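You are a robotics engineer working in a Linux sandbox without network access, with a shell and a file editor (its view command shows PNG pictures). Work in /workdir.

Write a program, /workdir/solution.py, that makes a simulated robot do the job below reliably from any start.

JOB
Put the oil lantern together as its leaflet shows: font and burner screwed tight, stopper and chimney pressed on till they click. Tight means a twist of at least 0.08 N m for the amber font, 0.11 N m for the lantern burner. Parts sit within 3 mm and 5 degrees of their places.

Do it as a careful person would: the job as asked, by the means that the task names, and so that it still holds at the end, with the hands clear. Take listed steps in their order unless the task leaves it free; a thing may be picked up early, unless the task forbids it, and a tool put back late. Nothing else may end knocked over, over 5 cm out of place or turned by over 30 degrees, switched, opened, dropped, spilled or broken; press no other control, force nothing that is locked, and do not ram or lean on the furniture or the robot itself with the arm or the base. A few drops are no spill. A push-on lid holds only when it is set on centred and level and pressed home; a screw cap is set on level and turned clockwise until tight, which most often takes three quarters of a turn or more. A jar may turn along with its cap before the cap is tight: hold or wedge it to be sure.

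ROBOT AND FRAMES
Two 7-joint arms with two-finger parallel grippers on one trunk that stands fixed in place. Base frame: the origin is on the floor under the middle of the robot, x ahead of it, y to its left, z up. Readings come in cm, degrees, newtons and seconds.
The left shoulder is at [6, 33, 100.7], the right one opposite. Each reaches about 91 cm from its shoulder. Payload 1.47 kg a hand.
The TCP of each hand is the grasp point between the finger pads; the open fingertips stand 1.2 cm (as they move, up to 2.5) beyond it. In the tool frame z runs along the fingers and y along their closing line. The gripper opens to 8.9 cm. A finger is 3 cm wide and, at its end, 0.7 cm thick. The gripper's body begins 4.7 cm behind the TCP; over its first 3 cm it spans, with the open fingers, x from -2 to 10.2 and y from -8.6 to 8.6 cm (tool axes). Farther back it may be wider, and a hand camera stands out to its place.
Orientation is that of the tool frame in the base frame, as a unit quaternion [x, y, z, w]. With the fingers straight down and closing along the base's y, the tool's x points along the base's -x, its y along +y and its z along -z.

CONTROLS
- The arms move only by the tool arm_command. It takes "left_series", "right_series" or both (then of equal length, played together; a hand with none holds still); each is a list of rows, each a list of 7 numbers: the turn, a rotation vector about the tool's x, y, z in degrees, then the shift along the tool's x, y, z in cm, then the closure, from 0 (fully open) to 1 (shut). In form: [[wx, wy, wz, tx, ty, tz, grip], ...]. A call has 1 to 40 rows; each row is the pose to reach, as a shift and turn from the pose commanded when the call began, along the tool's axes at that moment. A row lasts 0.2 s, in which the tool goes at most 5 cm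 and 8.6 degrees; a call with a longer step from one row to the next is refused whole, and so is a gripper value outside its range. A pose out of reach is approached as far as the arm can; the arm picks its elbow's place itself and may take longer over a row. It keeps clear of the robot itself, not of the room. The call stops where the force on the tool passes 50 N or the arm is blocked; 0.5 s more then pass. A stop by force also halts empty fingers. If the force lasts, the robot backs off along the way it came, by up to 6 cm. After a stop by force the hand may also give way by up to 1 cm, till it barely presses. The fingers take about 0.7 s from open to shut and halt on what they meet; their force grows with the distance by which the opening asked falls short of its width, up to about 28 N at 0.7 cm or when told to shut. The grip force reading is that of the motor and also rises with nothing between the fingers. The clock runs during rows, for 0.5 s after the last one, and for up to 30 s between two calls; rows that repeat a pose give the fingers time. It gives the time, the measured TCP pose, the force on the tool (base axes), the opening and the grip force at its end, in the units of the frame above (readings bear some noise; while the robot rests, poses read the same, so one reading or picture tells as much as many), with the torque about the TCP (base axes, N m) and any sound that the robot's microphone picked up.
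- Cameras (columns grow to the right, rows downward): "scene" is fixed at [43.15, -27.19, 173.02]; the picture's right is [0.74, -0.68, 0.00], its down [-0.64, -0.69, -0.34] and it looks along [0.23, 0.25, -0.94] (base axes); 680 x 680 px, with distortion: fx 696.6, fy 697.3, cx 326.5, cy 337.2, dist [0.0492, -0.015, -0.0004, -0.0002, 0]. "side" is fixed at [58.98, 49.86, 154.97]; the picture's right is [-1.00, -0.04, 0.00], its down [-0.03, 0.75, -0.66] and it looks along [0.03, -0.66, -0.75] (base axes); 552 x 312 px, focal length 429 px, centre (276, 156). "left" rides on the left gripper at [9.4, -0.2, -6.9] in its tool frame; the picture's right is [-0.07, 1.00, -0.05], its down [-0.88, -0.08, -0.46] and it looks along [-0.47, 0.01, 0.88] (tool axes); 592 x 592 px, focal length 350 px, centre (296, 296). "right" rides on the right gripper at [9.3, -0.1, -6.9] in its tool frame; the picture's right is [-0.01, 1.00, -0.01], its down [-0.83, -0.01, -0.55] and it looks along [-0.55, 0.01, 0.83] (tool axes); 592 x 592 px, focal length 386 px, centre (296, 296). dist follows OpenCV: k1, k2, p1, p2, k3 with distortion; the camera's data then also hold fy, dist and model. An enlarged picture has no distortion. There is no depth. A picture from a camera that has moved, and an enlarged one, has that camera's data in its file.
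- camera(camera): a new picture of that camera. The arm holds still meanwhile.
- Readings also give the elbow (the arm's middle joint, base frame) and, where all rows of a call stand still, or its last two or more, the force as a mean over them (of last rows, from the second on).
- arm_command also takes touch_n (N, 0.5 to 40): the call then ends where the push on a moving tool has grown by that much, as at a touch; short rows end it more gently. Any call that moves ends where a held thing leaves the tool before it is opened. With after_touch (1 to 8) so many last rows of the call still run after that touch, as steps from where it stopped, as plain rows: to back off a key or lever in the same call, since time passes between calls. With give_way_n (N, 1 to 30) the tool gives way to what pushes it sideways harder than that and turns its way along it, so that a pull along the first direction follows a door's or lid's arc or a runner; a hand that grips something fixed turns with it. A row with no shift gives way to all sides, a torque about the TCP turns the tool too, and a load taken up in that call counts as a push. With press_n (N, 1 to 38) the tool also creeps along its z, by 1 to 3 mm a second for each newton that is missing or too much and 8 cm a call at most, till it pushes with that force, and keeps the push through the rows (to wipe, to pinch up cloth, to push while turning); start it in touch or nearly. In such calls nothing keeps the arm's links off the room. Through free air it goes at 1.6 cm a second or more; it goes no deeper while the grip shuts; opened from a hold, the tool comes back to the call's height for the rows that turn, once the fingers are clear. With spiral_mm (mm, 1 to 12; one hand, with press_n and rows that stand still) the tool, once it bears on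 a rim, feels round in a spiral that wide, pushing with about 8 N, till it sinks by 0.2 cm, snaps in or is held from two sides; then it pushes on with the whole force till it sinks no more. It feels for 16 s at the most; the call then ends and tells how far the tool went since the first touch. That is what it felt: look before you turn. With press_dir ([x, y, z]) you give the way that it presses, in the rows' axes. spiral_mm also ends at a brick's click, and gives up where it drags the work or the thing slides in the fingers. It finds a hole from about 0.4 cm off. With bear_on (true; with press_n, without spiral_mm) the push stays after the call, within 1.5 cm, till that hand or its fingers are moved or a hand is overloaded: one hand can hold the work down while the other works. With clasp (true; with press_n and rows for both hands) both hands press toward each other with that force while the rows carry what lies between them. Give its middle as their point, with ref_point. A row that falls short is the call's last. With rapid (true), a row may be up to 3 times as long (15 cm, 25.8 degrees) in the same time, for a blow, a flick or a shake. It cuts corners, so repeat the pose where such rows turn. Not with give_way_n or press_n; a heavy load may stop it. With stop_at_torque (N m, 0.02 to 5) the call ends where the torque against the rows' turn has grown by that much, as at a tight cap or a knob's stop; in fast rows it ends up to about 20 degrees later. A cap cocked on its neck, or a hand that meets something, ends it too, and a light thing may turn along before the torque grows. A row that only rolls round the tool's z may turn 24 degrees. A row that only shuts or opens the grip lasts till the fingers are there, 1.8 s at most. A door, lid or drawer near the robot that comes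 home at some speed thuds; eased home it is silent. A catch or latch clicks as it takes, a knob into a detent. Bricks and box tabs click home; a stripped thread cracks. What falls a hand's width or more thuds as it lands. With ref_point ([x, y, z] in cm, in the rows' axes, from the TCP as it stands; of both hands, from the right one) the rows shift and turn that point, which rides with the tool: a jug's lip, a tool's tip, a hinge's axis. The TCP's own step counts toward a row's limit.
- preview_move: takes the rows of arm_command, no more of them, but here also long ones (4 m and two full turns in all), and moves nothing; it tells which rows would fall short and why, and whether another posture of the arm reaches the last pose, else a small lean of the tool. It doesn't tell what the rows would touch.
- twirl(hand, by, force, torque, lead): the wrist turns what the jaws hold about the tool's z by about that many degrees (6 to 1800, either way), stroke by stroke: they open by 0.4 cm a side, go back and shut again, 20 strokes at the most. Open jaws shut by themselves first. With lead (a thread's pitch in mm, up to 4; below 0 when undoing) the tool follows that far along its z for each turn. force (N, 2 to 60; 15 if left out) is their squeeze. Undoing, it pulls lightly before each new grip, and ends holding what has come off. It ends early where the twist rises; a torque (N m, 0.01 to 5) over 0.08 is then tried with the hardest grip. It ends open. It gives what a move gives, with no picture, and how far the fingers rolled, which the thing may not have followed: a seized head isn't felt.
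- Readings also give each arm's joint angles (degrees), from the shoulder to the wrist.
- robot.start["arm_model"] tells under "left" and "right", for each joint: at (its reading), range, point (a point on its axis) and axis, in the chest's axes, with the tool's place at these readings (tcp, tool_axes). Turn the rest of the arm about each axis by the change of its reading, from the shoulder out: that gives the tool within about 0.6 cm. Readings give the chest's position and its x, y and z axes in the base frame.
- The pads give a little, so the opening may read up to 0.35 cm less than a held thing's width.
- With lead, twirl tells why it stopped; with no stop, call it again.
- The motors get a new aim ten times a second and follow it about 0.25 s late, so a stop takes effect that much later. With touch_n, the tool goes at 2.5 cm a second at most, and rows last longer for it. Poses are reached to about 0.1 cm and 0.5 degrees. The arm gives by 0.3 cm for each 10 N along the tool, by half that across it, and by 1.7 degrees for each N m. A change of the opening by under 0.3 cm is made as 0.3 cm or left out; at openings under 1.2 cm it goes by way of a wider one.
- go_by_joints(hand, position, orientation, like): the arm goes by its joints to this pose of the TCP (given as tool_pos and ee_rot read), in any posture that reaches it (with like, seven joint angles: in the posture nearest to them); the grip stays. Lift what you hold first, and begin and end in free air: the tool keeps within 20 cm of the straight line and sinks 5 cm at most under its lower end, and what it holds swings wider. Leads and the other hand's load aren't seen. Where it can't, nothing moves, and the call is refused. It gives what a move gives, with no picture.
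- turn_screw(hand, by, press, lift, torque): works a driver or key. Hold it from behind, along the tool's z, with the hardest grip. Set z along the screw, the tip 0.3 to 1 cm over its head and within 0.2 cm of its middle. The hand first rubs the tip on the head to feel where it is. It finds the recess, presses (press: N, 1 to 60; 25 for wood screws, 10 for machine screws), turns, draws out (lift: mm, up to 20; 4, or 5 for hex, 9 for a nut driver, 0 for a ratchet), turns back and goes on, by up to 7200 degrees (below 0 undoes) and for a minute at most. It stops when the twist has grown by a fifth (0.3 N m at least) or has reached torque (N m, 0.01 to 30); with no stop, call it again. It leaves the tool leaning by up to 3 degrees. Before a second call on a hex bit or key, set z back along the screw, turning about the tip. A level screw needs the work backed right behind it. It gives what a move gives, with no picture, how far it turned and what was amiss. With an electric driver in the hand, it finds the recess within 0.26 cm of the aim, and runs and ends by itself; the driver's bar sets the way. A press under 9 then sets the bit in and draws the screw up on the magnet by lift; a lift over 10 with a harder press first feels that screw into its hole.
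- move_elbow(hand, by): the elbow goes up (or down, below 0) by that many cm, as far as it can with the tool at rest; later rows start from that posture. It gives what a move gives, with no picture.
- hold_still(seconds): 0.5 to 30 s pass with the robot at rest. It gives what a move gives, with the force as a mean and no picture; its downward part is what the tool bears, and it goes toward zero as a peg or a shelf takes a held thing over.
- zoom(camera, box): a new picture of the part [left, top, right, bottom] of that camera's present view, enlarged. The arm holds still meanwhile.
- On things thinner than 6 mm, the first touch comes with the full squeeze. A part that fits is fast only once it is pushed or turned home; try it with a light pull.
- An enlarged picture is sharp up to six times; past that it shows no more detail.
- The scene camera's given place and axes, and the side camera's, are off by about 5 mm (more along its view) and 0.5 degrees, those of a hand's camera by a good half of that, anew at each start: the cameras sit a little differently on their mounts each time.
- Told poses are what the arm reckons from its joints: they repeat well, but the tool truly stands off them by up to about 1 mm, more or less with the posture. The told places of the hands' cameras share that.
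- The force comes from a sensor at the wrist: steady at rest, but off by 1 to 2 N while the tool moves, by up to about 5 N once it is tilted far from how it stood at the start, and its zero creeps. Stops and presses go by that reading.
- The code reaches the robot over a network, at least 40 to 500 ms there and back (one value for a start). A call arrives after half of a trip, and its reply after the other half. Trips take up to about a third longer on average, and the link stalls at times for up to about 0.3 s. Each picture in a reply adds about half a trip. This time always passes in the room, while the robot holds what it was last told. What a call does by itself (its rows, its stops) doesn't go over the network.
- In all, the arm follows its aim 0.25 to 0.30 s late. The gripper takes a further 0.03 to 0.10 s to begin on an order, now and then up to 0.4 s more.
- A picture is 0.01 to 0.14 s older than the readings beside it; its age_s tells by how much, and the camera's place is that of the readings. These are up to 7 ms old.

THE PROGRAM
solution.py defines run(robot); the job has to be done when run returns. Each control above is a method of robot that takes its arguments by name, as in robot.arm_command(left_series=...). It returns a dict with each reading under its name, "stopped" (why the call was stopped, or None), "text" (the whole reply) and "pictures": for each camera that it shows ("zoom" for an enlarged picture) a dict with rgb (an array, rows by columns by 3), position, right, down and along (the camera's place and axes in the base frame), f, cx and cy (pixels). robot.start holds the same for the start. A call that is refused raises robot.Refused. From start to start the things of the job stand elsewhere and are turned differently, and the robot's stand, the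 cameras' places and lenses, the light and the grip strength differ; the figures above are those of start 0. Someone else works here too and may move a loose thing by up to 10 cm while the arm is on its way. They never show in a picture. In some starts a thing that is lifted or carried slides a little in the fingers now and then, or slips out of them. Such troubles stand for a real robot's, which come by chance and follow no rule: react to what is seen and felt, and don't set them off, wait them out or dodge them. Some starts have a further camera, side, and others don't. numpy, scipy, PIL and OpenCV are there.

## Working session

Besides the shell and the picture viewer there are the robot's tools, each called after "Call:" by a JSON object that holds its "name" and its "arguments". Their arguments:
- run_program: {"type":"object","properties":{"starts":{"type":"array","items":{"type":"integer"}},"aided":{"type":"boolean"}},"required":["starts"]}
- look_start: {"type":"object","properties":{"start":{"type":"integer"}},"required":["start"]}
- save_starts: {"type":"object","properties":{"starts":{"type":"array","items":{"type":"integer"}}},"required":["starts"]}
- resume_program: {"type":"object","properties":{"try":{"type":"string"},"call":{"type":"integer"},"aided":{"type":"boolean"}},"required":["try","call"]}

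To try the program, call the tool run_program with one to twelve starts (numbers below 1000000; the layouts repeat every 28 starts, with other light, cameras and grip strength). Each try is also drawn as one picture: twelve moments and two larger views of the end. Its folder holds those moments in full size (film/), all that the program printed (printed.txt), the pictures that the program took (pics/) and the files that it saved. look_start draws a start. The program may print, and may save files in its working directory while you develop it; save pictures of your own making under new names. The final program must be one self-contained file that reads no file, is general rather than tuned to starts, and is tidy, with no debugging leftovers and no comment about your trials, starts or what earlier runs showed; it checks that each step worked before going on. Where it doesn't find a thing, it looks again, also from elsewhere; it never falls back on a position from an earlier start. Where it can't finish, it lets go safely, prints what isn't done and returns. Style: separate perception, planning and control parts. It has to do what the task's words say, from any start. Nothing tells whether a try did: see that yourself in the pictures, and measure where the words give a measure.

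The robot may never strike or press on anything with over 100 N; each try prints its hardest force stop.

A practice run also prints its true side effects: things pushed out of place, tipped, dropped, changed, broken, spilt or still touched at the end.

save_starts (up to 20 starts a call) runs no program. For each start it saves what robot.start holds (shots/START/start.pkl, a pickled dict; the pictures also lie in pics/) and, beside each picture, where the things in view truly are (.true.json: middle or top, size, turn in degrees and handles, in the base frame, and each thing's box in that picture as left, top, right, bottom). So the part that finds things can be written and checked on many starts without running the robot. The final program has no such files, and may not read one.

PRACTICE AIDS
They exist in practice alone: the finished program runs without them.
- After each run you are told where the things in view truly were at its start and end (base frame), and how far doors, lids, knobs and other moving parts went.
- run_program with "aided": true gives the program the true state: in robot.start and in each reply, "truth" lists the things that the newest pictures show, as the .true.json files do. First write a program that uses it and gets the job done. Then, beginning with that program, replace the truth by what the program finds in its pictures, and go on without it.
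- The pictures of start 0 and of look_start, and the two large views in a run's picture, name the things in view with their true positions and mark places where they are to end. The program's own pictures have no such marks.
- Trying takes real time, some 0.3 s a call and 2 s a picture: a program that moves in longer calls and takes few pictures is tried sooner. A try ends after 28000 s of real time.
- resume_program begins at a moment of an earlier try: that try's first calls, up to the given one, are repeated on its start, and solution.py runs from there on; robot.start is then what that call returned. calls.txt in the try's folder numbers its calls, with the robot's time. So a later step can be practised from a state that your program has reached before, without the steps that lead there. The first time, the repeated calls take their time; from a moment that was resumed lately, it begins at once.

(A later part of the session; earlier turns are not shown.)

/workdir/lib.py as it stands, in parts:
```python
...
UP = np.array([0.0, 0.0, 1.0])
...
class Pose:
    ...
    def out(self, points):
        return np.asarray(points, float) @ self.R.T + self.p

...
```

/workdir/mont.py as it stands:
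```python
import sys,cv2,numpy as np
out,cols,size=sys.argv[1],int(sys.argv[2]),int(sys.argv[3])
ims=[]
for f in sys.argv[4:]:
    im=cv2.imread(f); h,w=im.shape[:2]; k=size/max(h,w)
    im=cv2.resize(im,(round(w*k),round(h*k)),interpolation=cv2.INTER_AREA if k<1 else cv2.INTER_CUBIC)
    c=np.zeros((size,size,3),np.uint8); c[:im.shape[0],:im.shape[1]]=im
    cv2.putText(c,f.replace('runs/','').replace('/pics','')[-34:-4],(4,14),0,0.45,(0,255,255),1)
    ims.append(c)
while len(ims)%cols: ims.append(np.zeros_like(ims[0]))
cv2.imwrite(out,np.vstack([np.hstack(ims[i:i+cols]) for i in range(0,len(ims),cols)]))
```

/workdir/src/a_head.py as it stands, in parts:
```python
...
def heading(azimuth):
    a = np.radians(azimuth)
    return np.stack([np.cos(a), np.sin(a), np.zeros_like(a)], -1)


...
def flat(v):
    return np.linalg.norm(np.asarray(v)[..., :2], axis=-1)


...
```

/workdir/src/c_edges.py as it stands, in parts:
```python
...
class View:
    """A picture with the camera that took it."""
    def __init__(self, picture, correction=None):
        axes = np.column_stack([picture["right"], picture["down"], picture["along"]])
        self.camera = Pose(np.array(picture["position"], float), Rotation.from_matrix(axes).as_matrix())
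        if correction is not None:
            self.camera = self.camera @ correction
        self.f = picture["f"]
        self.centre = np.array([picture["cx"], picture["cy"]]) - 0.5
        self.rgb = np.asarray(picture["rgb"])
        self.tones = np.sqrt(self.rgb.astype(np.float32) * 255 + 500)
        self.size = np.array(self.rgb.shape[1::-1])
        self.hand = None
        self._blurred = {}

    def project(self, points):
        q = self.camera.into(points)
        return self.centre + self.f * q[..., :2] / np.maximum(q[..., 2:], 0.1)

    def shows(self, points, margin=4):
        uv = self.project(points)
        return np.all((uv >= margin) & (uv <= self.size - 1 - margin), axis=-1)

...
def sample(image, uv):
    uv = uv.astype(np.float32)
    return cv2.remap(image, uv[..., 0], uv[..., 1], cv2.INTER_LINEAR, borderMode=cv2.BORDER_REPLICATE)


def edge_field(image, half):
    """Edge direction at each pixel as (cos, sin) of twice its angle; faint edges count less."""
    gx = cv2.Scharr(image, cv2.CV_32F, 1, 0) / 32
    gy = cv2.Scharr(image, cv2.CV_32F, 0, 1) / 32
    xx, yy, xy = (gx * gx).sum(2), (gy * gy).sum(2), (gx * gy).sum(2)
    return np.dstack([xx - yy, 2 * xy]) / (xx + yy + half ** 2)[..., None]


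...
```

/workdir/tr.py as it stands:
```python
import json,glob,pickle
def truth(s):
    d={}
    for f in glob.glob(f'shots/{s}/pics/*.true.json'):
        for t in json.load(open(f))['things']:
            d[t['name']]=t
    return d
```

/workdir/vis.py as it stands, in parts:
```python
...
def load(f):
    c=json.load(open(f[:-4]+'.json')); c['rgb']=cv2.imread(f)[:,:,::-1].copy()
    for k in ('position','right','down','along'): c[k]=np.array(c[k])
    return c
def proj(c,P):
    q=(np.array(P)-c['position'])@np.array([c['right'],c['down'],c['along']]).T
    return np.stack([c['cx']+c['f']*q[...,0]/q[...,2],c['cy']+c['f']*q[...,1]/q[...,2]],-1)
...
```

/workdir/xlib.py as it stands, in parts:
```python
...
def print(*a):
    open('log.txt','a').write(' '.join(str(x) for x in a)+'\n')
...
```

View /workdir/start0/pics/000_scene.png

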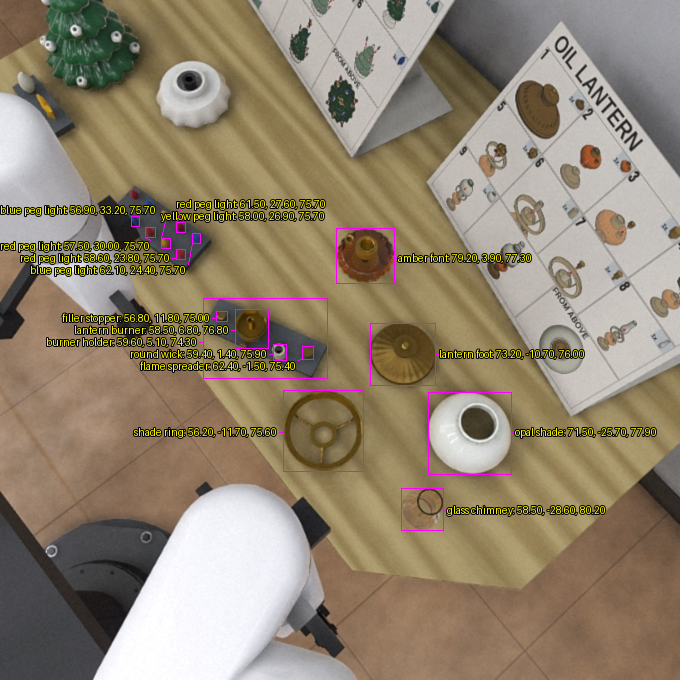

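```bash
cd /workdir && cat e1.py t2.py site.py_; python3 mont.py v/a.png 4 400 shots/{0,1,2,3,5,11,16,19}/pics/000_scene.png; ls shots/0/pics
```

```text
def run(robot):
    W,L,R=setup(robot); T=W['T']
    C=lambda n:np.array(T[n]['centre'])
    z=T['lantern foot']['foot_top_z'][0]
    A,B=(L,R) if C('lantern burner')[1]>20 else (R,L); sg=1 if A is L else -1
    B.joints([28,-sg*42,108],orient(-sg*10,0),tag='park'); A.joints([50,sg*25,z+28],orient(-sg*15,0),tag='ready')
    meta=[]
    def shot(tag,d):
        c=d['pictures']['zoom']; l=W['last']
        meta.append(dict(tag=tag,pic=c,pos=l[A.n+'_tool_pos'],rot=l[A.n+'_ee_rot'],w=l[A.n+'_gripper_width'],joints=l[A.n+'_joint angles'],T={k:dict(v) for k,v in T.items()},keys=list(d)))
    def settle(): A.upd(robot.hold_still(seconds=.6),None)
    A.mount()
    for g in (0,.6):
        A.grip(g,None); settle()
        if g==0:
            for y in (-4.5,4.5):
                p,Q=A.pose(); shot('finger',A.zoom(p+Q@[0,y,0],3))
        else:
            p,Q=A.pose(); shot('finger',A.zoom(p+Q@[0,0,1],3.5))
    A.grip(0,None)
    for n,rad in [('lantern foot',5.8),('amber font',4.6),('filler stopper',1.5),('lantern burner',3.3),('round wick',1.5),('flame spreader',1.5),('shade ring',6.5),('opal shade',6.5),('glass chimney',4)]:
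        c=C(n); top=T[n]['foot_top_z'][1]; a0=azim(A.n,c); far=np.hypot(c[0]-6,c[1]-33*sg); tl=float(np.clip((far-68)*2.6,0,38))
        aim=np.array([c[0],c[1],top-min(2,(top-c[2]))]); h=max(top+5.5,z+11)
        views=[(a0,15,[3,0,z+21-aim[2]]),(a0,tl,[0,0,max(h,z+15)-aim[2]]),(a0+(85 if tl<12 else 40),tl,[0,0,max(h,z+16)-aim[2]]),(a0-(85 if tl<12 else 40),tl,[0,0,max(h,z+16)-aim[2]])]
        if top<z+7 and n!='shade ring' and n!='lantern foot': views.append((a0,tl,[0,0,z+8.5-aim[2]]))
        for az,t,q in views:
            Q=orient(az,t); A.go(aim-Q@q,Q); settle(); shot(n,A.zoom(aim,rad))
        A.go([*A.pose()[0][:2],z+20],orient(a0,max(15,tl)))
    pickle.dump(meta,open('meta.pkl','wb'))
from ds import *
CAL=pickle.load(open('cal0.pkl','rb'))
maps={}
for s in (0,2,11):
    M,k=dataset(s); S={n:Shape(k,**KIT[n]) for n in KIT}; c=Pose(CAL[s][:3],rotation(CAL[s][3:]))
    for i,m in enumerate(M[3:]):
        v=View(m['pic'],c); v.hand=(m['tool'],m['w']); n=m['name']
        if n in('wick','stopper','spreader'): continue
        pose,sh=fit_pose(v,S[n],m['true'].shifted([0,0,.1]),.4,rise=.03)
        if sh<.5: continue
        r=np.arange(.1,6.2,.015); z=np.arange(S[n].height/k+.5,-.5,-.03); a=np.arange(0,360,6.)
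        H=heading(a); E=edge_field(v.blurred(1.),2.); out=[]
        for zz in z:
            P=pose.out(k*(r[:,None,None]*H+zz*UP)); uv,nn=v.outline(P,heading(a+90)[None])
            w=np.stack([nn[...,0]**2-nn[...,1]**2,2*nn[...,0]*nn[...,1]],-1)
            g=np.linalg.norm(sample(v.blurred(.75),uv+.7*nn)-sample(v.blurred(.75),uv-.7*nn),axis=2)
            pk=(g>np.roll(g,1,0))&(g>=np.roll(g,-1,0))
            out.append(((sample(E,uv)*w).sum(2).clip(0)**2*pk*v.shows(P)).mean(1))
        maps.setdefault(n,[]).append(np.array(out))
ims=[]
for n,L in maps.items():
    h=min(len(x) for x in L); A=cv2.GaussianBlur(np.mean([x[:h] for x in L],0),(0,0),.7); top=np.array(KIT[n]['section']).max(0)[1]+.5
    pk=np.argwhere((A>=cv2.dilate(A,np.ones((11,7))))&(A>.09))
    print(n,len(L),[(round(.1+.015*j,2),round(top-.03*i,2),round(A[i,j],2)) for i,j in sorted(pk.tolist(),key=lambda p:-A[p[0],p[1]])[:14]].__repr__().replace('np.float64',''))
    im=cv2.cvtColor((np.clip(A*3.5,0,1)**.8*255).astype(np.uint8),cv2.COLOR_GRAY2BGR); im=cv2.resize(im,None,fx=1,fy=2)
    sec=np.array(KIT[n]['section']); cv2.polylines(im,[np.round(np.c_[(sec[:,0]-.1)/.015,(top-sec[:,1])/.015]).astype(np.int32)],True,(0,0,200))
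    im=im[:,:int((sec[:,0].max()+.3)/.015)]
    ims.append(np.vstack([im,np.zeros((940-len(im),im.shape[1],3),np.uint8)]))
cv2.imwrite('v/a.png',np.hstack(ims))
from tr import *
import numpy as np
from scipy.spatial import ConvexHull
for s in range(28):
    d=truth(s); P=lambda n:np.array(d[n]['centre'][:2]); k=d['glass chimney']['size'][2]/13
    S=np.array([6,33 if s==2 else -33])
    G=np.stack(np.meshgrid(np.arange(40,90,.25),np.arange(-50,40,.25)),-1).reshape(-1,2)
    a,b=P('filler stopper'),P('flame spreader'); u=(b-a)/np.linalg.norm(b-a); m=(a+b)/2; v=np.array([-u[1],u[0]])
    pts=[m+i*9.1*u+j*2.7*v for i in(-1,1) for j in (-1,1)]
    for n,r in [('lantern foot',4.9),('amber font',4.3),('shade ring',5.6),('opal shade',5.9),('glass chimney',2.7)]:
        pts+=[P(n)+r*np.array([np.cos(t),np.sin(t)]) for t in np.arange(0,6.28,.3)]
    E=ConvexHull(pts).equations; inside=-(G@E[:,:2].T+E[:,2]).max(1)
    D=lambda n:np.linalg.norm(G-P(n),axis=1)
    hd=np.hypot(np.maximum(abs((G-m)@u)-9.1*k,0),np.maximum(abs((G-m)@v)-2.7*k,0))
    out=[]
    for rr in (10.6,9.5):
        ok=(inside>3.5)&(D('shade ring')>rr*k)&(D('opal shade')>10.9*k)&(D('glass chimney')>9*k)&(D('amber font')>9.5*k)&(hd>5.5*k)
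        dist=np.linalg.norm(G-S,axis=1); c=np.maximum(dist,66)+.01*D('lantern foot'); i=np.argmin(np.where(ok,c,999))
        out.append('%.1f mv %.1f'%(dist[i],D('lantern foot')[i]))
    print(s,out,'| spacing',np.round([np.linalg.norm(b-a)/k,(P('lantern burner')-a)@u/k,(P('round wick')-a)@u/k,(P('round wick')-a)@v/k],1), np.round((P('burner holder')-a)@u/k,1) if 'burner holder' in d else '')
000_left.json
000_left.png
000_left.true.json
000_right.json
000_right.png
000_right.true.json
000_scene.json
000_scene.png
000_scene.true.json
000_side.json
000_side.png
000_side.true.json
```

View /workdir/v/a.png

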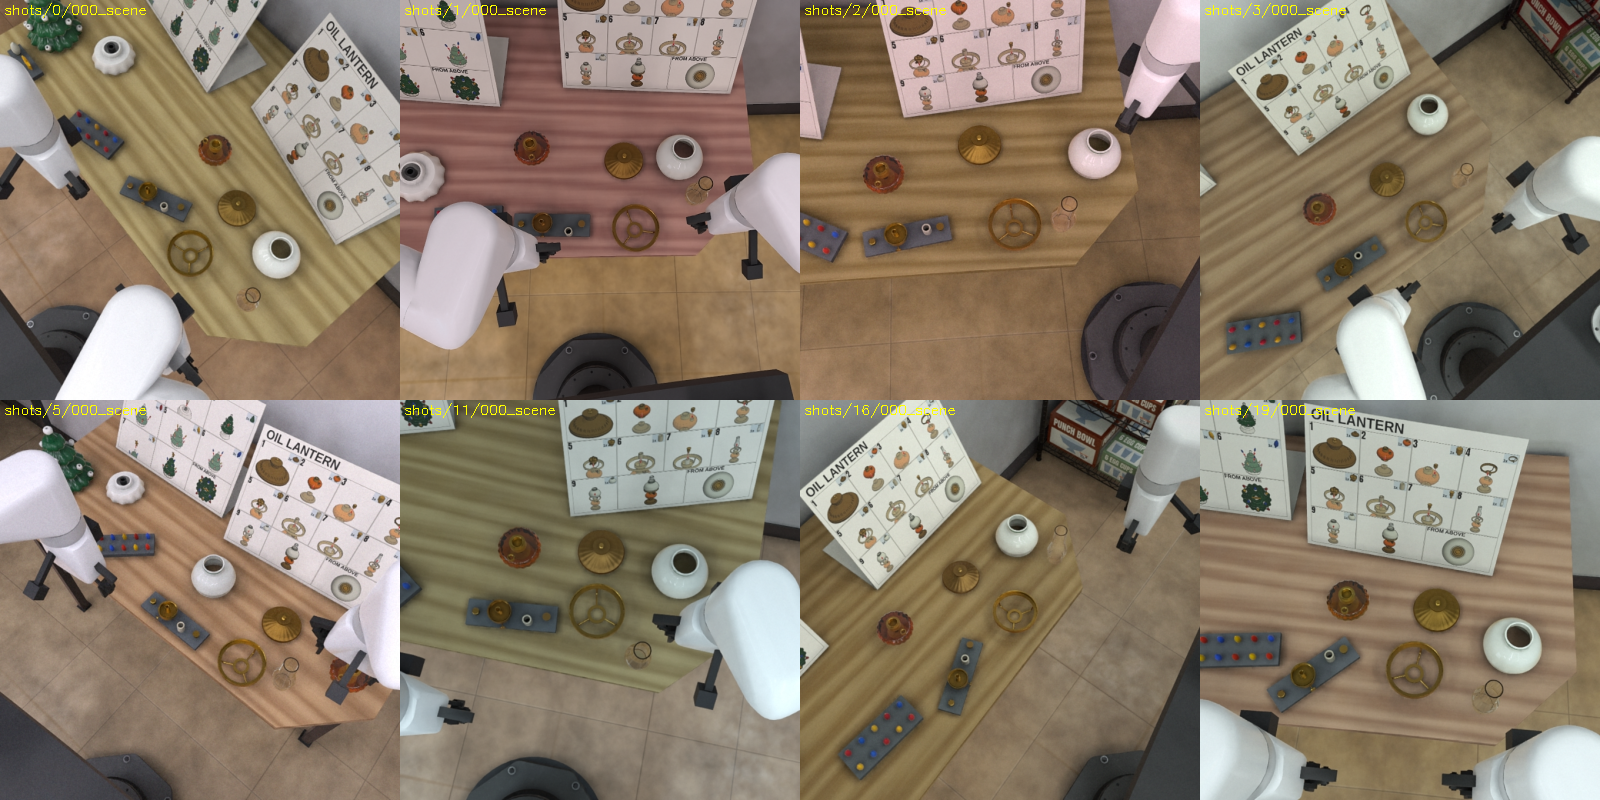

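```bash
cd /workdir && cat > t3.py <<'E'
from tr import *
from vis import *
import numpy as np
np.set_printoptions(precision=1,suppress=True,linewidth=170)
names=set()
for s in range(28):
    d=truth(s); names|=set(d); c=load(f'shots/{s}/pics/000_scene.png'); H,W=c['rgb'].shape[:2]
    m=[]
    for n in ['lantern foot','amber font','shade ring','opal shade','glass chimney','filler stopper','flame spreader']:
        uv=proj(c,d[n]['centre']); k=c['f']/((np.array(d[n]['centre'])-c['position'])@c['along']); m.append(min(uv[0],uv[1],W-uv[0],H-uv[1])/k)
    print(s,c['position'],W,H,round(k,1),round(min(m),1),c.get('dist'))
print(names)
print(json.load(open('shots/0/pics/000_scene.true.json'))['things'][0], json.load(open('shots/0/pics/000_scene.true.json')).keys())
E
python3 t3.py; python3 mont.py v/a.png 3 552 shots/{0,1,2,5,11,19}/pics/000_side.png
```

```text
0 [ 43.1 -27.2 173. ] 680 680 6.8 21.8 [0.0492, -0.015, -0.0004, -0.0002, 0]
1 [ 36.2  -7.7 175.1] 680 680 6.8 24.4 [0.0964, -0.0276, -0.0013, -0.0014, 0]
2 [ 38.9  37.3 183.1] 680 680 7.8 15.7 [0.0855, -0.0223, 0.0008, 0.0008, 0]
3 [ 49.    1.1 174. ] 680 680 6.6 29.8 [0.1, -0.036, 0.0008, 0.0006, 0]
4 [ 40.   -7.5 172.9] 680 680 7.5 19.1 [0.0441, -0.0044, 0.0005, -0.0006, 0]
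5 [ 25.3 -27.4 168.7] 680 680 6.8 12.4 [0.0569, -0.005, 0.0017, 0.001, 0]
6 [ 54.5  -9.5 176.6] 680 680 6.2 27.1 [0.0538, 0.0015, 0.0003, -0.0001, 0]
7 [ 33.6 -35.5 207. ] 680 680 6.5 25.0 [0.0625, -0.0306, -0.0005, 0.0009, 0]
8 [ 50.   23.6 174.3] 680 680 8.4 13.4 [0.1, -0.0459, 0.0002, -0.0005, 0]
9 [ 45.3 -12.6 171.1] 680 680 7.8 19.3 [0.0463, -0.0177, -0.0002, -0.0002, 0]
10 [ 39.7  -1.9 175.3] 680 680 7.0 25.4 [0.1, -0.0057, 0.001, -0.001, 0]
11 [ 40.9 -11.8 174.7] 680 680 8.2 16.0 [0.042, -0.0026, -0.0027, -0.0002, 0]
12 [ 30.1 -13.9 169.6] 680 680 7.8 17.4 [0.0973, -0.0494, -0.0004, -0.0002, 0]
13 [ 45.9 -11.7 172.5] 680 680 8.2 20.3 [0.1, -0.0178, -0.0005, -0.0, 0]
14 [ 49.1 -10.5 173.5] 680 680 6.4 25.9 [0.0749, -0.0136, -0.001, 0.0001, 0]
15 [ 47.  -10.2 174.2] 680 680 8.0 22.2 [0.1, -0.0378, 0.0007, 0.0026, 0]
16 [ 35.   30.  185.6] 680 680 7.3 21.7 [0.0565, -0.0366, 0.0007, 0.0, 0]
17 [ 51.5   9.1 174.8] 680 680 7.7 18.7 [0.0818, -0.0175, -0.0001, 0.0005, 0]
18 [ 33.4 -12.6 208.5] 680 680 6.8 25.9 [0.0627, -0.0254, -0.0007, -0.0003, 0]
19 [ 35.6 -10.7 173.6] 680 680 8.2 17.1 [0.1, -0.0028, -0.0004, -0.0002, 0]
20 [ 35.  -13.2 168.9] 680 680 8.6 14.5 [0.0495, -0.03, 0.0004, 0.0012, 0]
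21 [ 37.4 -33.  168. ] 680 680 6.6 26.0 [0.1, -0.027, 0.0003, -0.0001, 0]
22 [ 53.8  20.3 177.5] 680 680 5.9 28.5 [0.0721, -0.0052, -0.0003, -0.0009, 0]
23 [ 37.4  -9.2 175.4] 680 680 6.6 28.3 [0.0646, -0.0096, -0.0004, 0.0007, 0]
24 [ 44.6 -66.2 153.5] 680 680 7.6 18.9 [0.1, -0.0183, 0.0008, 0.0002, 0]
25 [ 36.9   9.8 170.1] 680 680 7.2 24.1 [0.1, -0.015, 0.0016, 0.0017, 0]
26 [ 52.7  -1.2 174.5] 680 680 6.3 29.7 [0.0579, -0.0136, 0.0002, 0.0005, 0]
27 [ 34.3  65.5 177. ] 680 680 7.7 11.8 [0.0707, -0.0218, 0.0003, 0.0007, 0]
{'filler stopper', 'blue peg light', 'shade ring', 'burner holder', 'round wick', 'amber font', 'bulb holder', 'red peg light', 'peg holder', 'top star', 'yellow peg light', 'flame spreader', 'lantern burner', 'lantern foot', 'opal shade', 'lantern leaflet', 'glass chimney'}
{'name': 'lantern foot', 'centre': [73.2, -10.7, 76.0], 'size': [9.8, 9.8, 4.6], 'yaw': -137.0, 'tilt': 0, 'foot_top_z': [73.7, 78.3], 'box': [370, 323, 435, 385]} dict_keys(['time_s', 'things'])
```

View /workdir/v/a.png

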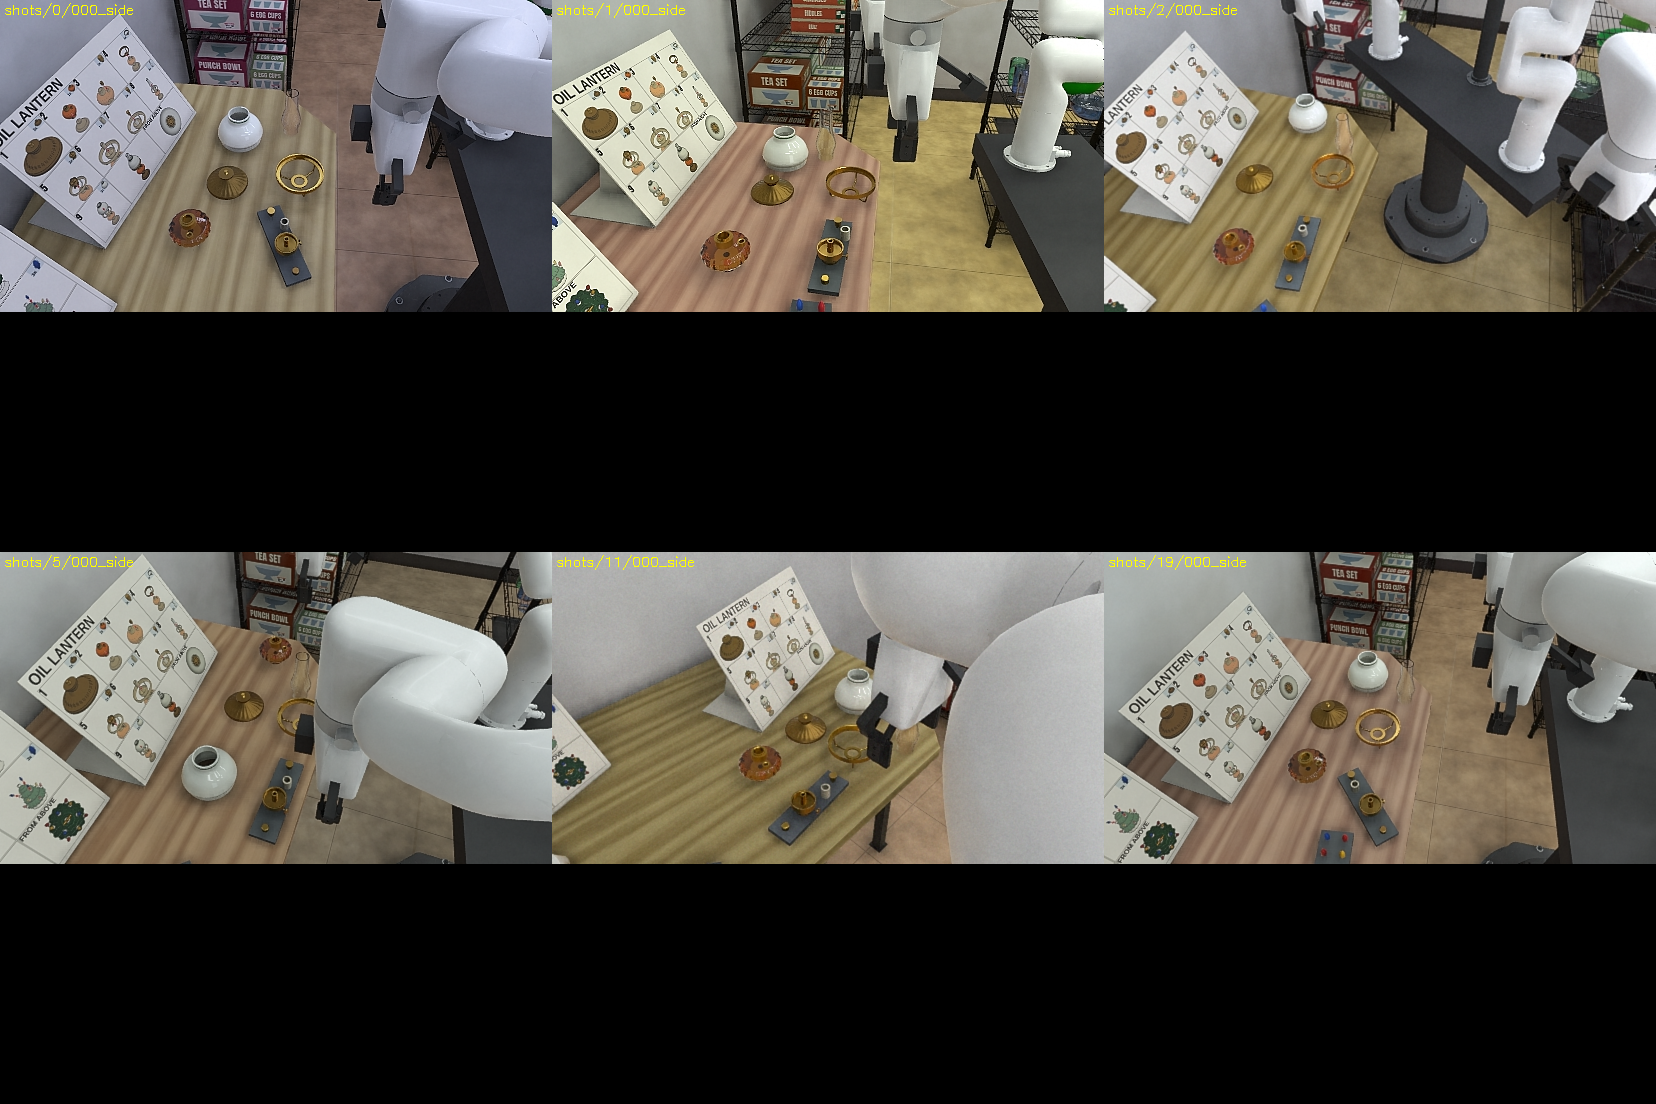

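Call:
{"name": "save_starts", "arguments": {"starts": [28,29,30,31,32,33,34,35,36,37,38,39,40,41,42,43,44,45,46,47]}}

```text
shots/28: start.pkl, pics/000_scene.true.json, pics/000_right.true.json, pics/000_left.true.json, pics/000_side.true.json
shots/29: start.pkl, pics/000_scene.true.json, pics/000_right.true.json, pics/000_left.true.json, pics/000_side.true.json
shots/30: start.pkl, pics/000_scene.true.json, pics/000_right.true.json, pics/000_left.true.json, pics/000_side.true.json
shots/31: start.pkl, pics/000_scene.true.json, pics/000_right.true.json, pics/000_left.true.json, pics/000_side.true.json
shots/32: start.pkl, pics/000_scene.true.json, pics/000_right.true.json, pics/000_left.true.json, pics/000_side.true.json
shots/33: start.pkl, pics/000_scene.true.json, pics/000_right.true.json, pics/000_left.true.json, pics/000_side.true.json
shots/34: start.pkl, pics/000_scene.true.json, pics/000_right.true.json, pics/000_left.true.json, pics/000_side.true.json
shots/35: start.pkl, pics/000_scene.true.json, pics/000_right.true.json, pics/000_left.true.json, pics/000_side.true.json
shots/36: start.pkl, pics/000_scene.true.json, pics/000_right.true.json, pics/000_left.true.json, pics/000_side.true.json
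shots/37: start.pkl, pics/000_scene.true.json, pics/000_right.true.json, pics/000_left.true.json, pics/000_side.true.json
shots/38: start.pkl, pics/000_scene.true.json, pics/000_right.true.json, pics/000_left.true.json, pics/000_side.true.json
shots/39: start.pkl, pics/000_scene.true.json, pics/000_right.true.json, pics/000_left.true.json, pics/000_side.true.json
shots/40: start.pkl, pics/000_scene.true.json, pics/000_right.true.json, pics/000_left.true.json, pics/000_side.true.json
shots/41: start.pkl, pics/000_scene.true.json, pics/000_right.true.json, pics/000_left.true.json, pics/000_side.true.json
shots/42: start.pkl, pics/000_scene.true.json, pics/000_right.true.json, pics/000_left.true.json, pics/000_side.true.json
shots/43: start.pkl, pics/000_scene.true.json, pics/000_right.true.json, pics/000_left.true.json, pics/000_side.true.json
shots/44: start.pkl, pics/000_scene.true.json, pics/000_right.true.json, pics/000_left.true.json, pics/000_side.true.json
shots/45: start.pkl, pics/000_scene.true.json, pics/000_right.true.json, pics/000_left.true.json, pics/000_side.true.json
shots/46: start.pkl, pics/000_scene.true.json, pics/000_right.true.json, pics/000_left.true.json, pics/000_side.true.json
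shots/47: start.pkl, pics/000_scene.true.json, pics/000_right.true.json, pics/000_left.true.json, pics/000_side.true.json
```

Call:
{"name": "save_starts", "arguments": {"starts": [48,49,50,51,52,53,54,55,56,57,58,59,60,61,62,63,64,65,66,67]}}

```text
shots/48: start.pkl, pics/000_scene.true.json, pics/000_right.true.json, pics/000_left.true.json, pics/000_side.true.json
shots/49: start.pkl, pics/000_scene.true.json, pics/000_right.true.json, pics/000_left.true.json, pics/000_side.true.json
shots/50: start.pkl, pics/000_scene.true.json, pics/000_right.true.json, pics/000_left.true.json, pics/000_side.true.json
shots/51: start.pkl, pics/000_scene.true.json, pics/000_right.true.json, pics/000_left.true.json, pics/000_side.true.json
shots/52: start.pkl, pics/000_scene.true.json, pics/000_right.true.json, pics/000_left.true.json, pics/000_side.true.json
shots/53: start.pkl, pics/000_scene.true.json, pics/000_right.true.json, pics/000_left.true.json, pics/000_side.true.json
shots/54: start.pkl, pics/000_scene.true.json, pics/000_right.true.json, pics/000_left.true.json, pics/000_side.true.json
shots/55: start.pkl, pics/000_scene.true.json, pics/000_right.true.json, pics/000_left.true.json, pics/000_side.true.json
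shots/56: start.pkl, pics/000_scene.true.json, pics/000_right.true.json, pics/000_left.true.json, pics/000_side.true.json
shots/57: start.pkl, pics/000_scene.true.json, pics/000_right.true.json, pics/000_left.true.json, pics/000_side.true.json
shots/58: start.pkl, pics/000_scene.true.json, pics/000_right.true.json, pics/000_left.true.json, pics/000_side.true.json
shots/59: start.pkl, pics/000_scene.true.json, pics/000_right.true.json, pics/000_left.true.json, pics/000_side.true.json
shots/60: start.pkl, pics/000_scene.true.json, pics/000_right.true.json, pics/000_left.true.json, pics/000_side.true.json
shots/61: start.pkl, pics/000_scene.true.json, pics/000_right.true.json, pics/000_left.true.json, pics/000_side.true.json
shots/62: start.pkl, pics/000_scene.true.json, pics/000_right.true.json, pics/000_left.true.json, pics/000_side.true.json
shots/63: start.pkl, pics/000_scene.true.json, pics/000_right.true.json, pics/000_left.true.json, pics/000_side.true.json
shots/64: start.pkl, pics/000_scene.true.json, pics/000_right.true.json, pics/000_left.true.json, pics/000_side.true.json
shots/65: start.pkl, pics/000_scene.true.json, pics/000_right.true.json, pics/000_left.true.json, pics/000_side.true.json
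shots/66: start.pkl, pics/000_scene.true.json, pics/000_right.true.json, pics/000_left.true.json, pics/000_side.true.json
shots/67: start.pkl, pics/000_scene.true.json, pics/000_right.true.json, pics/000_left.true.json, pics/000_side.true.json
```

```bash
cd /workdir && cat > t3.py <<'E'
from tr import *
from vis import *
np.set_printoptions(precision=1,suppress=True,linewidth=170)
for s in (0,28,56,2,30,58):
    d=truth(s); print(s,[d[n]['centre'] for n in ('lantern foot','amber font','round wick')],d['glass chimney']['size'],d.get('lantern leaflet'))
ref=cv2.imread('shots/19/pics/000_scene.png')
src=np.float32([[138,8],[558,68],[497,297],[133,243]]); dst=np.float32([[0,0],[400,0],[400,330],[0,330]])
H0=cv2.getPerspectiveTransform(src,dst); R=cv2.warpPerspective(ref,H0,(400,330),flags=cv2.INTER_CUBIC)
sift=cv2.SIFT_create(); k0,d0=sift.detectAndCompute(R,None); ims=[]
for s in range(68):
    im=cv2.imread(f'shots/{s}/pics/000_scene.png'); k,d=sift.detectAndCompute(im,None)
    m=[a for a,b in cv2.BFMatcher().knnMatch(d0,d,k=2) if a.distance<.8*b.distance]
    H,_=cv2.findHomography(np.float32([k[a.trainIdx].pt for a in m]),np.float32([k0[a.queryIdx].pt for a in m]),cv2.RANSAC,3)
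    W=cv2.warpPerspective(im,H,(400,330)); V=cv2.warpPerspective(im*0+1,H,(400,330))
    sc=[]
    for i in range(9):
        x,y=12+96*(i%4),48+93*(i//4); sl=(slice(y,y+84),slice(x,x+86))
        sc.append(np.corrcoef(cv2.blur(R,(3,3))[sl].mean(2).ravel(),cv2.blur(W,(3,3))[sl].mean(2).ravel())[0,1] if V[sl].min()>0 else 1)
    if min(sc)<.85: print(s,np.round(sc,2).tolist()); ims.append(W)
ims=[R]+ims[:11]
while len(ims)%4: ims.append(R*0)
cv2.imwrite('v/a.png',cv2.resize(np.vstack([np.hstack(ims[i:i+4]) for i in range(0,len(ims),4)]),None,fx=.7,fy=.7))
E
python3 t3.py
```

```text
0 [[73.2, -10.7, 76.0], [79.2, 3.9, 77.3], [59.4, 1.4, 75.9]] [5.4, 5.4, 13.0] None
28 [[73.2, -10.7, 76.0], [79.2, 3.9, 77.3], [59.4, 1.4, 75.9]] [5.4, 5.4, 13.0] None
56 [[73.2, -10.7, 76.0], [79.2, 3.9, 77.3], [59.4, 1.4, 75.9]] [5.4, 5.4, 13.0] None
2 [[71.2, -3.3, 75.8], [83.6, 15.8, 77.1], [68.5, 20.3, 75.7]] [5.6, 5.6, 13.4] {'name': 'lantern leaflet', 'centre': [81.2, -20.8, 87.0], 'size': [42.9, 19.7, 27.1], 'yaw': -137.0, 'tilt': 0, 'foot_top_z': [73.4, 100.5]}
30 [[71.2, -3.3, 75.8], [83.6, 15.8, 77.1], [68.5, 20.3, 75.7]] [5.6, 5.6, 13.4] None
58 [[71.2, -3.3, 75.8], [83.6, 15.8, 77.1], [68.5, 20.3, 75.7]] [5.6, 5.6, 13.4] {'name': 'lantern leaflet', 'centre': [81.2, -20.8, 87.0], 'size': [42.9, 19.7, 27.1], 'yaw': -137.0, 'tilt': 0, 'foot_top_z': [73.4, 100.5], 'box': [0, 366, 180, 575]}
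5 [0.71, 1.0, 0.99, 1.0, 0.79, 0.99, 0.99, 1.0, 0.84]
7 [0.98, 0.99, 0.99, 1.0, 0.85, 0.99, 0.99, 0.99, 0.7]
16 [0.97, 0.99, 0.99, 0.99, 0.73, 0.99, 0.99, 0.98, 0.89]
24 [0.84, 0.99, 0.99, 1.0, 0.88, 0.99, 0.99, 1.0, 0.92]
25 [0.95, 1.0, 0.99, 0.99, 0.79, 0.99, 0.99, 0.99, 0.91]
26 [0.84, 1.0, 0.99, 1.0, 0.89, 0.99, 0.99, 0.99, 0.91]
33 [0.62, 1.0, 0.99, 1.0, 0.67, 0.99, 0.99, 0.99, 0.81]
35 [1.0, 1.0, 0.99, 1.0, 0.92, 0.99, 0.99, 1.0, 0.75]
58 [0.96, 1.0, 0.99, 1.0, 0.78, 0.99, 0.99, 0.98, 0.9]
63 [0.91, 1.0, 0.99, 1.0, 0.87, 0.99, 0.99, 0.99, 0.69]
```

View /workdir/v/a.png

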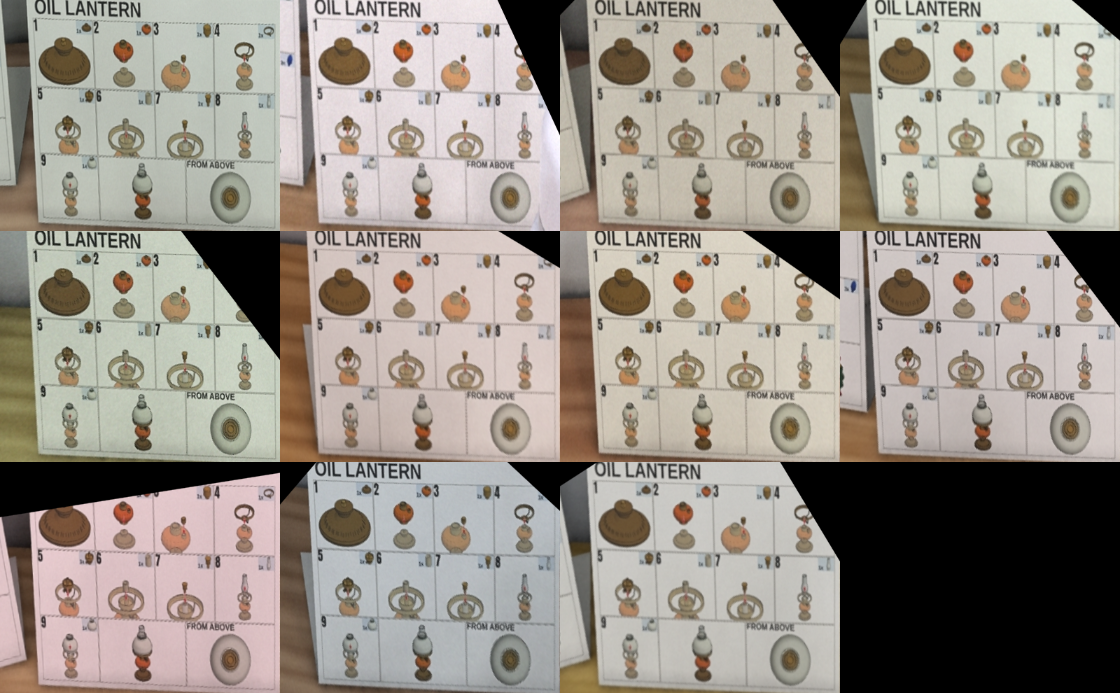

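```bash
cd /workdir
python3 - <<'E'
import re
s=open('/workdir/src/c_edges.py').read()
s=s.replace('''        self.rgb = np.asarray(picture["rgb"])
''','''        self.rgb = np.asarray(picture["rgb"])
        if picture.get("dist") is not None:
            ideal = np.array([[self.f, 0, self.centre[0]], [0, self.f, self.centre[1]], [0, 0, 1]])
            lens = ideal + np.diag([0, picture.get("fy", self.f) - self.f, 0])
            self.rgb = cv2.undistort(self.rgb, lens, np.array(picture["dist"], float), None, ideal)
''')
open('/workdir/src/c_edges.py','w').write(s)
E
./build; cat > t3.py <<'E'
from tr import *
from ds import *
A={'lantern foot':[(2.5,4.4,1.3)],'amber font':[(2.6,3.9,4.5),(.2,1.5,6.8)],'shade ring':[(4.9,5.4,3.2),(1.45,1.75,.35)],'opal shade':[(3.8,5.3,4.5)],'glass chimney':[(1.46,1.5,13)],'lantern burner':[(.2,2.1,3.3)],'round wick':[(.74,.84,2.3)],'filler stopper':[(0,.4,1.5)],'flame spreader':[(0,.5,2.5)]}
R={}
for s in range(68):
    st=pickle.load(open(f'shots/{s}/start.pkl','rb')); v=View(st['pictures']['scene']); T={t['name']:t for t in json.load(open(f'shots/{s}/pics/000_scene.true.json'))['things']}
    if s<1: print({k:x for k,x in st['pictures']['scene'].items() if k!='rgb'})
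    R.setdefault('model',set()).add(st['pictures']['scene'].get('model'))
    px=v.rgb.reshape(-1,3).astype(float); m=px.min(1); w=np.median(px[m>np.percentile(m,92)],0); R.setdefault('white',[]).append(w)
    for n,L in A.items():
        if n not in T: continue
        t=T[n]; p=np.array([*t['centre'][:2],t['foot_top_z'][0]]); b=np.array(t['box'],float); off=(b[:2]+b[2:])/2-v.project(t['centre'])
        for i,(r0,r1,z) in enumerate(L):
            P=p+np.linspace(r0,r1,4)[:,None,None]*heading(np.arange(0,360,10.))+z*UP
            c=np.median(sample(v.rgb,v.project(P)+(off if r1<1 else 0)).reshape(-1,3),0)/w
            R.setdefault(n+str(i),[]).append([c[0],c[1]/c[0],c[2]/c[0]])
    P=(np.array(truth(s)['lantern foot']['centre'])+truth(s)['lantern burner']['centre'])/2+np.linspace(0,1.5,4)[:,None,None]*heading(np.arange(0,360,10.))
    c=np.median(sample(v.rgb,v.project(P)).reshape(-1,3),0)/w; R.setdefault('table',[]).append([c[0],c[1]/c[0],c[2]/c[0]])
np.set_printoptions(precision=2)
print(R.pop('model'))
for k,x in R.items(): print(k.ljust(16),*np.percentile(x,[5,25,50,75,95],axis=0).T)
E
python3 t3.py
```

```text
{'position': array([ 43.15, -27.19, 173.02]), 'right': array([ 0.736, -0.677,  0.   ]), 'down': array([-0.637, -0.692, -0.34 ]), 'along': array([ 0.23 ,  0.25 , -0.941]), 'f': 696.6, 'cx': 326.5, 'cy': 337.2, 'fy': 697.3, 'dist': array([ 0.049, -0.015, -0.   , -0.   ,  0.   ]), 'model': 'radial', 'age_s': 0.034}
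{'radial'}
white            [193.4  209.75 221.5  232.25 246.  ] [190.   205.75 219.5  231.25 248.3 ] [177.8 201.5 215.  231.5 250.3]
lantern foot0    [0.38 0.4  0.43 0.45 0.48] [0.72 0.73 0.75 0.77 0.79] [0.29 0.33 0.36 0.4  0.44]
amber font0      [0.36 0.38 0.41 0.44 0.5 ] [0.56 0.59 0.62 0.63 0.67] [0.35 0.38 0.41 0.44 0.49]
amber font1      [0.35 0.39 0.41 0.45 0.5 ] [0.62 0.66 0.69 0.71 0.75] [0.18 0.24 0.29 0.35 0.44]
shade ring0      [0.39 0.47 0.5  0.54 0.63] [0.7  0.74 0.77 0.8  0.83] [0.27 0.34 0.45 0.55 0.61]
shade ring1      [0.43 0.47 0.51 0.55 0.62] [0.72 0.77 0.79 0.81 0.84] [0.36 0.4  0.5  0.57 0.65]
opal shade0      [0.72 0.78 0.82 0.89 0.95] [0.98 1.   1.   1.02 1.02] [0.92 0.94 0.96 1.   1.02]
glass chimney0   [0.36 0.55 0.59 0.63 0.7 ] [0.76 0.8  0.81 0.83 0.86] [0.53 0.58 0.61 0.64 0.71]
lantern burner0  [0.31 0.34 0.38 0.4  0.45] [0.69 0.72 0.74 0.77 0.79] [0.22 0.26 0.28 0.33 0.38]
round wick0      [0.6  0.65 0.71 0.74 0.79] [0.96 0.96 0.98 0.99 1.01] [0.86 0.88 0.91 0.95 0.96]
filler stopper0  [0.39 0.42 0.46 0.5  0.55] [0.72 0.75 0.77 0.8  0.83] [0.25 0.3  0.33 0.37 0.43]
flame spreader0  [0.4  0.44 0.47 0.51 0.58] [0.73 0.75 0.77 0.79 0.81] [0.26 0.32 0.36 0.38 0.43]
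table            [0.52 0.61 0.65 0.7  0.77] [0.71 0.78 0.81 0.85 0.9 ] [0.44 0.53 0.59 0.64 0.7 ]
```

```bash
cd /workdir && cat > src/d_search.py <<'E'


# Colours as (red against white, green against red, blue against red).
BRASS, AMBER, OPAL, FELT, SLATE = ((0.42, 0.75, 0.32), (0.41, 0.6, 0.4), (0.85, 1.0, 0.96),
                                   (0.75, 0.98, 0.91), (0.38, 1.05, 1.1))

# How the parts look from afar: circles (radius, height) and bands (from, to, height, colour).
LOOKS = {
    "foot": ([(4.9, 0.4), (4.9, 0.4), (1.75, 3.85)], [(2.2, 4.5, 1.3, BRASS), (0, 2.0, 3.8, BRASS)]),
    "font": ([(4.35, 3.5)], [(2.4, 3.9, 4.5, AMBER), (2.4, 3.9, 4.5, AMBER), (0, 1.5, 6.8, BRASS)]),
    "stopper": ([(0.7, 1.2)], [(0, 0.45, 1.5, BRASS)]),
    "ring": ([(5.6, 3.2), (4.7, 2.85), (1.92, 0.3), (1.29, 0.3)], [(4.9, 5.4, 3.2, BRASS)]),
    "burner": ([(2.37, 3.4)], [(0, 2.1, 3.3, BRASS)]),
    "wick": ([(0.93, 2.3), (0.6, 2.3)], [(0.65, 0.9, 2.3, FELT)]),
    "spreader": ([(0.81, 2.45)], [(0, 0.55, 2.5, BRASS)]),
    "chimney": ([(1.66, 13.0), (1.3, 13.0)], []),
    "shade": ([(5.9, 2.4), (2.33, 8.4)], [(3.8, 5.3, 4.5, OPAL)]),
}


class Overview:
    """A picture laid over a rectangle of the table, in which parts are sought."""

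    def __init__(self, view, low, high, cell, white=None):
        self.view, self.cell = view, cell
        self.grid = np.stack(np.meshgrid(np.arange(low[0], high[0], cell), np.arange(low[1], high[1], cell), 0.0), -1)[:, :, 0]
        if white is None:
            pixels = view.rgb.reshape(-1, 3)
            white = np.median(pixels[pixels.min(1) >= np.percentile(pixels.min(1), 92)], axis=0)
        self.white = white

    def _layer(self, image, height):
        return sample(image, self.view.project(self.grid + height * UP))

    def _offsets(self, radius):
        ticks = np.arange(-int(radius / self.cell) - 3, int(radius / self.cell) + 4) * self.cell
        x, y = np.meshgrid(ticks, ticks)
        return np.hypot(x, y), np.arctan2(y, x)

    def roundness(self, radius, height):
        """For each place, the share of a circle round it that lies on an edge."""
        directions = edge_field(cv2.GaussianBlur(self._layer(self.view.tones, height), (0, 0), 0.8), 7.0)
        r, angle = self._offsets(radius)
        weight = np.exp(-((r - radius) / self.cell) ** 2)
        return sum(cv2.filter2D(directions[..., k], -1, weight * wave(2 * angle) / weight.sum())
                   for k, wave in enumerate((np.cos, np.sin)))

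    def off_colour(self, inner, outer, height, colour):
        """For each place, how unlike that colour a band round it is, from 0 to 1."""
        r, _ = self._offsets(outer)
        weight = (r >= inner) & (r <= outer)
        band = cv2.filter2D(self._layer(self.view.rgb, height) / self.white, -1, weight / weight.sum()) + 0.01
        error = (np.log(band[..., 0] / colour[0]) / 0.5) ** 2
        error += (((band[..., 1:] / band[..., :1] - colour[1:]) / (0.15, 0.3)) ** 2).sum(2)
        return error / (1 + error)

    def candidates(self, name, scale, level, count=4, also=()):
        """The likeliest places of a part that stands at that level, each with its score."""
        circles, bands = LOOKS[name]
        bands = [*bands, *also]
        score = np.mean([self.roundness(r * scale, level + z * scale) for r, z in circles], axis=0)
        for inner, outer, z, colour in bands:
            score -= self.off_colour(inner * scale, outer * scale, level + z * scale, colour) / len(bands)
        score[~self.view.shows(self.grid + level * UP)] = -9
        span = int(1.5 * circles[0][0] / self.cell) | 1
        peaks = np.argwhere((score >= cv2.dilate(score, np.ones((span, span)))) & (score > -9))
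        peaks = sorted(map(tuple, peaks), key=lambda peak: -score[peak])[:count]
        return [(self.grid[peak] + level * UP, float(score[peak])) for peak in peaks]
E
./build; cat > t3.py <<'E'
from tr import *
from ds import *
import time,sys
from multiprocessing import Pool
N=['lantern foot','amber font','shade ring','opal shade','glass chimney','lantern burner']
def one(s):
    cv2.setNumThreads(1)
    st=pickle.load(open(f'shots/{s}/start.pkl','rb')); v=View(st['pictures']['scene']); T={t['name']:t for t in json.load(open(f'shots/{s}/pics/000_scene.true.json'))['things']}
    O=Overview(v,(35,-60),(100,60),.2); out={}
    for n in N:
        if n not in T: continue
        C=O.candidates(n.split()[-1],1.,74.,8); d=[flat(p-T[n]['centre']) for p,_ in C]; i=int(np.argmin(d))
        out[n]=(i if d[i]<2.5 else -1,C[i][1],C[1 if i==0 else 0][1],d[i])
    return out
t=time.time(); R=Pool(2).map(one,range(68)); print(time.time()-t)
np.set_printoptions(precision=2)
for n in N:
    X=np.array([r[n] for r in R if n in r]); ok=X[X[:,0]==0]
    print(n,len(X),'true',np.percentile(ok[:,1],[0,10,50]),'other',np.percentile(ok[:,2],[50,90,100]),'err',ok[:,3].max().round(1),[(s,r[n][0]) for s,r in enumerate(R) if n in r and r[n][0]])
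E
python3 t3.py
```

```text
32.7714102268219
lantern foot 68 true [0.22 0.38 0.49] other [0.2  0.32 0.42] err 2.4 [(10, 1), (33, 1), (47, 1), (61, 1)]
amber font 68 true [0.23 0.42 0.6 ] other [0.09 0.2  0.38] err 2.0 [(5, -1), (55, 1), (66, -1)]
shade ring 68 true [0.11 0.34 0.53] other [-0.2  -0.04  0.17] err 2.1 []
opal shade 68 true [0.51 0.69 0.82] other [0.28 0.49 0.55] err 2.0 [(45, -1)]
glass chimney 68 true [0.59 0.64 0.72] other [0.64 0.73 0.77] err 1.3 [(0, 2), (1, 2), (2, 1), (5, 2), (6, 1), (7, 2), (12, 1), (13, 1), (14, 2), (15, 1), (17, 1), (18, 1), (19, 1), (20, 1), (21, 2), (22, 2), (23, 1), (24, 1), (26, 1), (27, -1), (28, 2), (29, 2), (30, 1), (32, 1), (33, 2), (34, 2), (35, 2), (36, 1), (37, 1), (41, 2), (42, 4), (43, 1), (44, -1), (45, 2), (46, 1), (47, 1), (48, 2), (50, 1), (52, 2), (54, 1), (55, -1), (56, 2), (57, 1), (59, 1), (60, 1), (61, 2), (62, 1), (63, 2), (64, 1), (65, -1), (66, 1)]
lantern burner 68 true [0.28 0.42 0.59] other [0.28 0.35 0.4 ] err 2.5 [(21, 1), (41, 1), (63, 1)]
```

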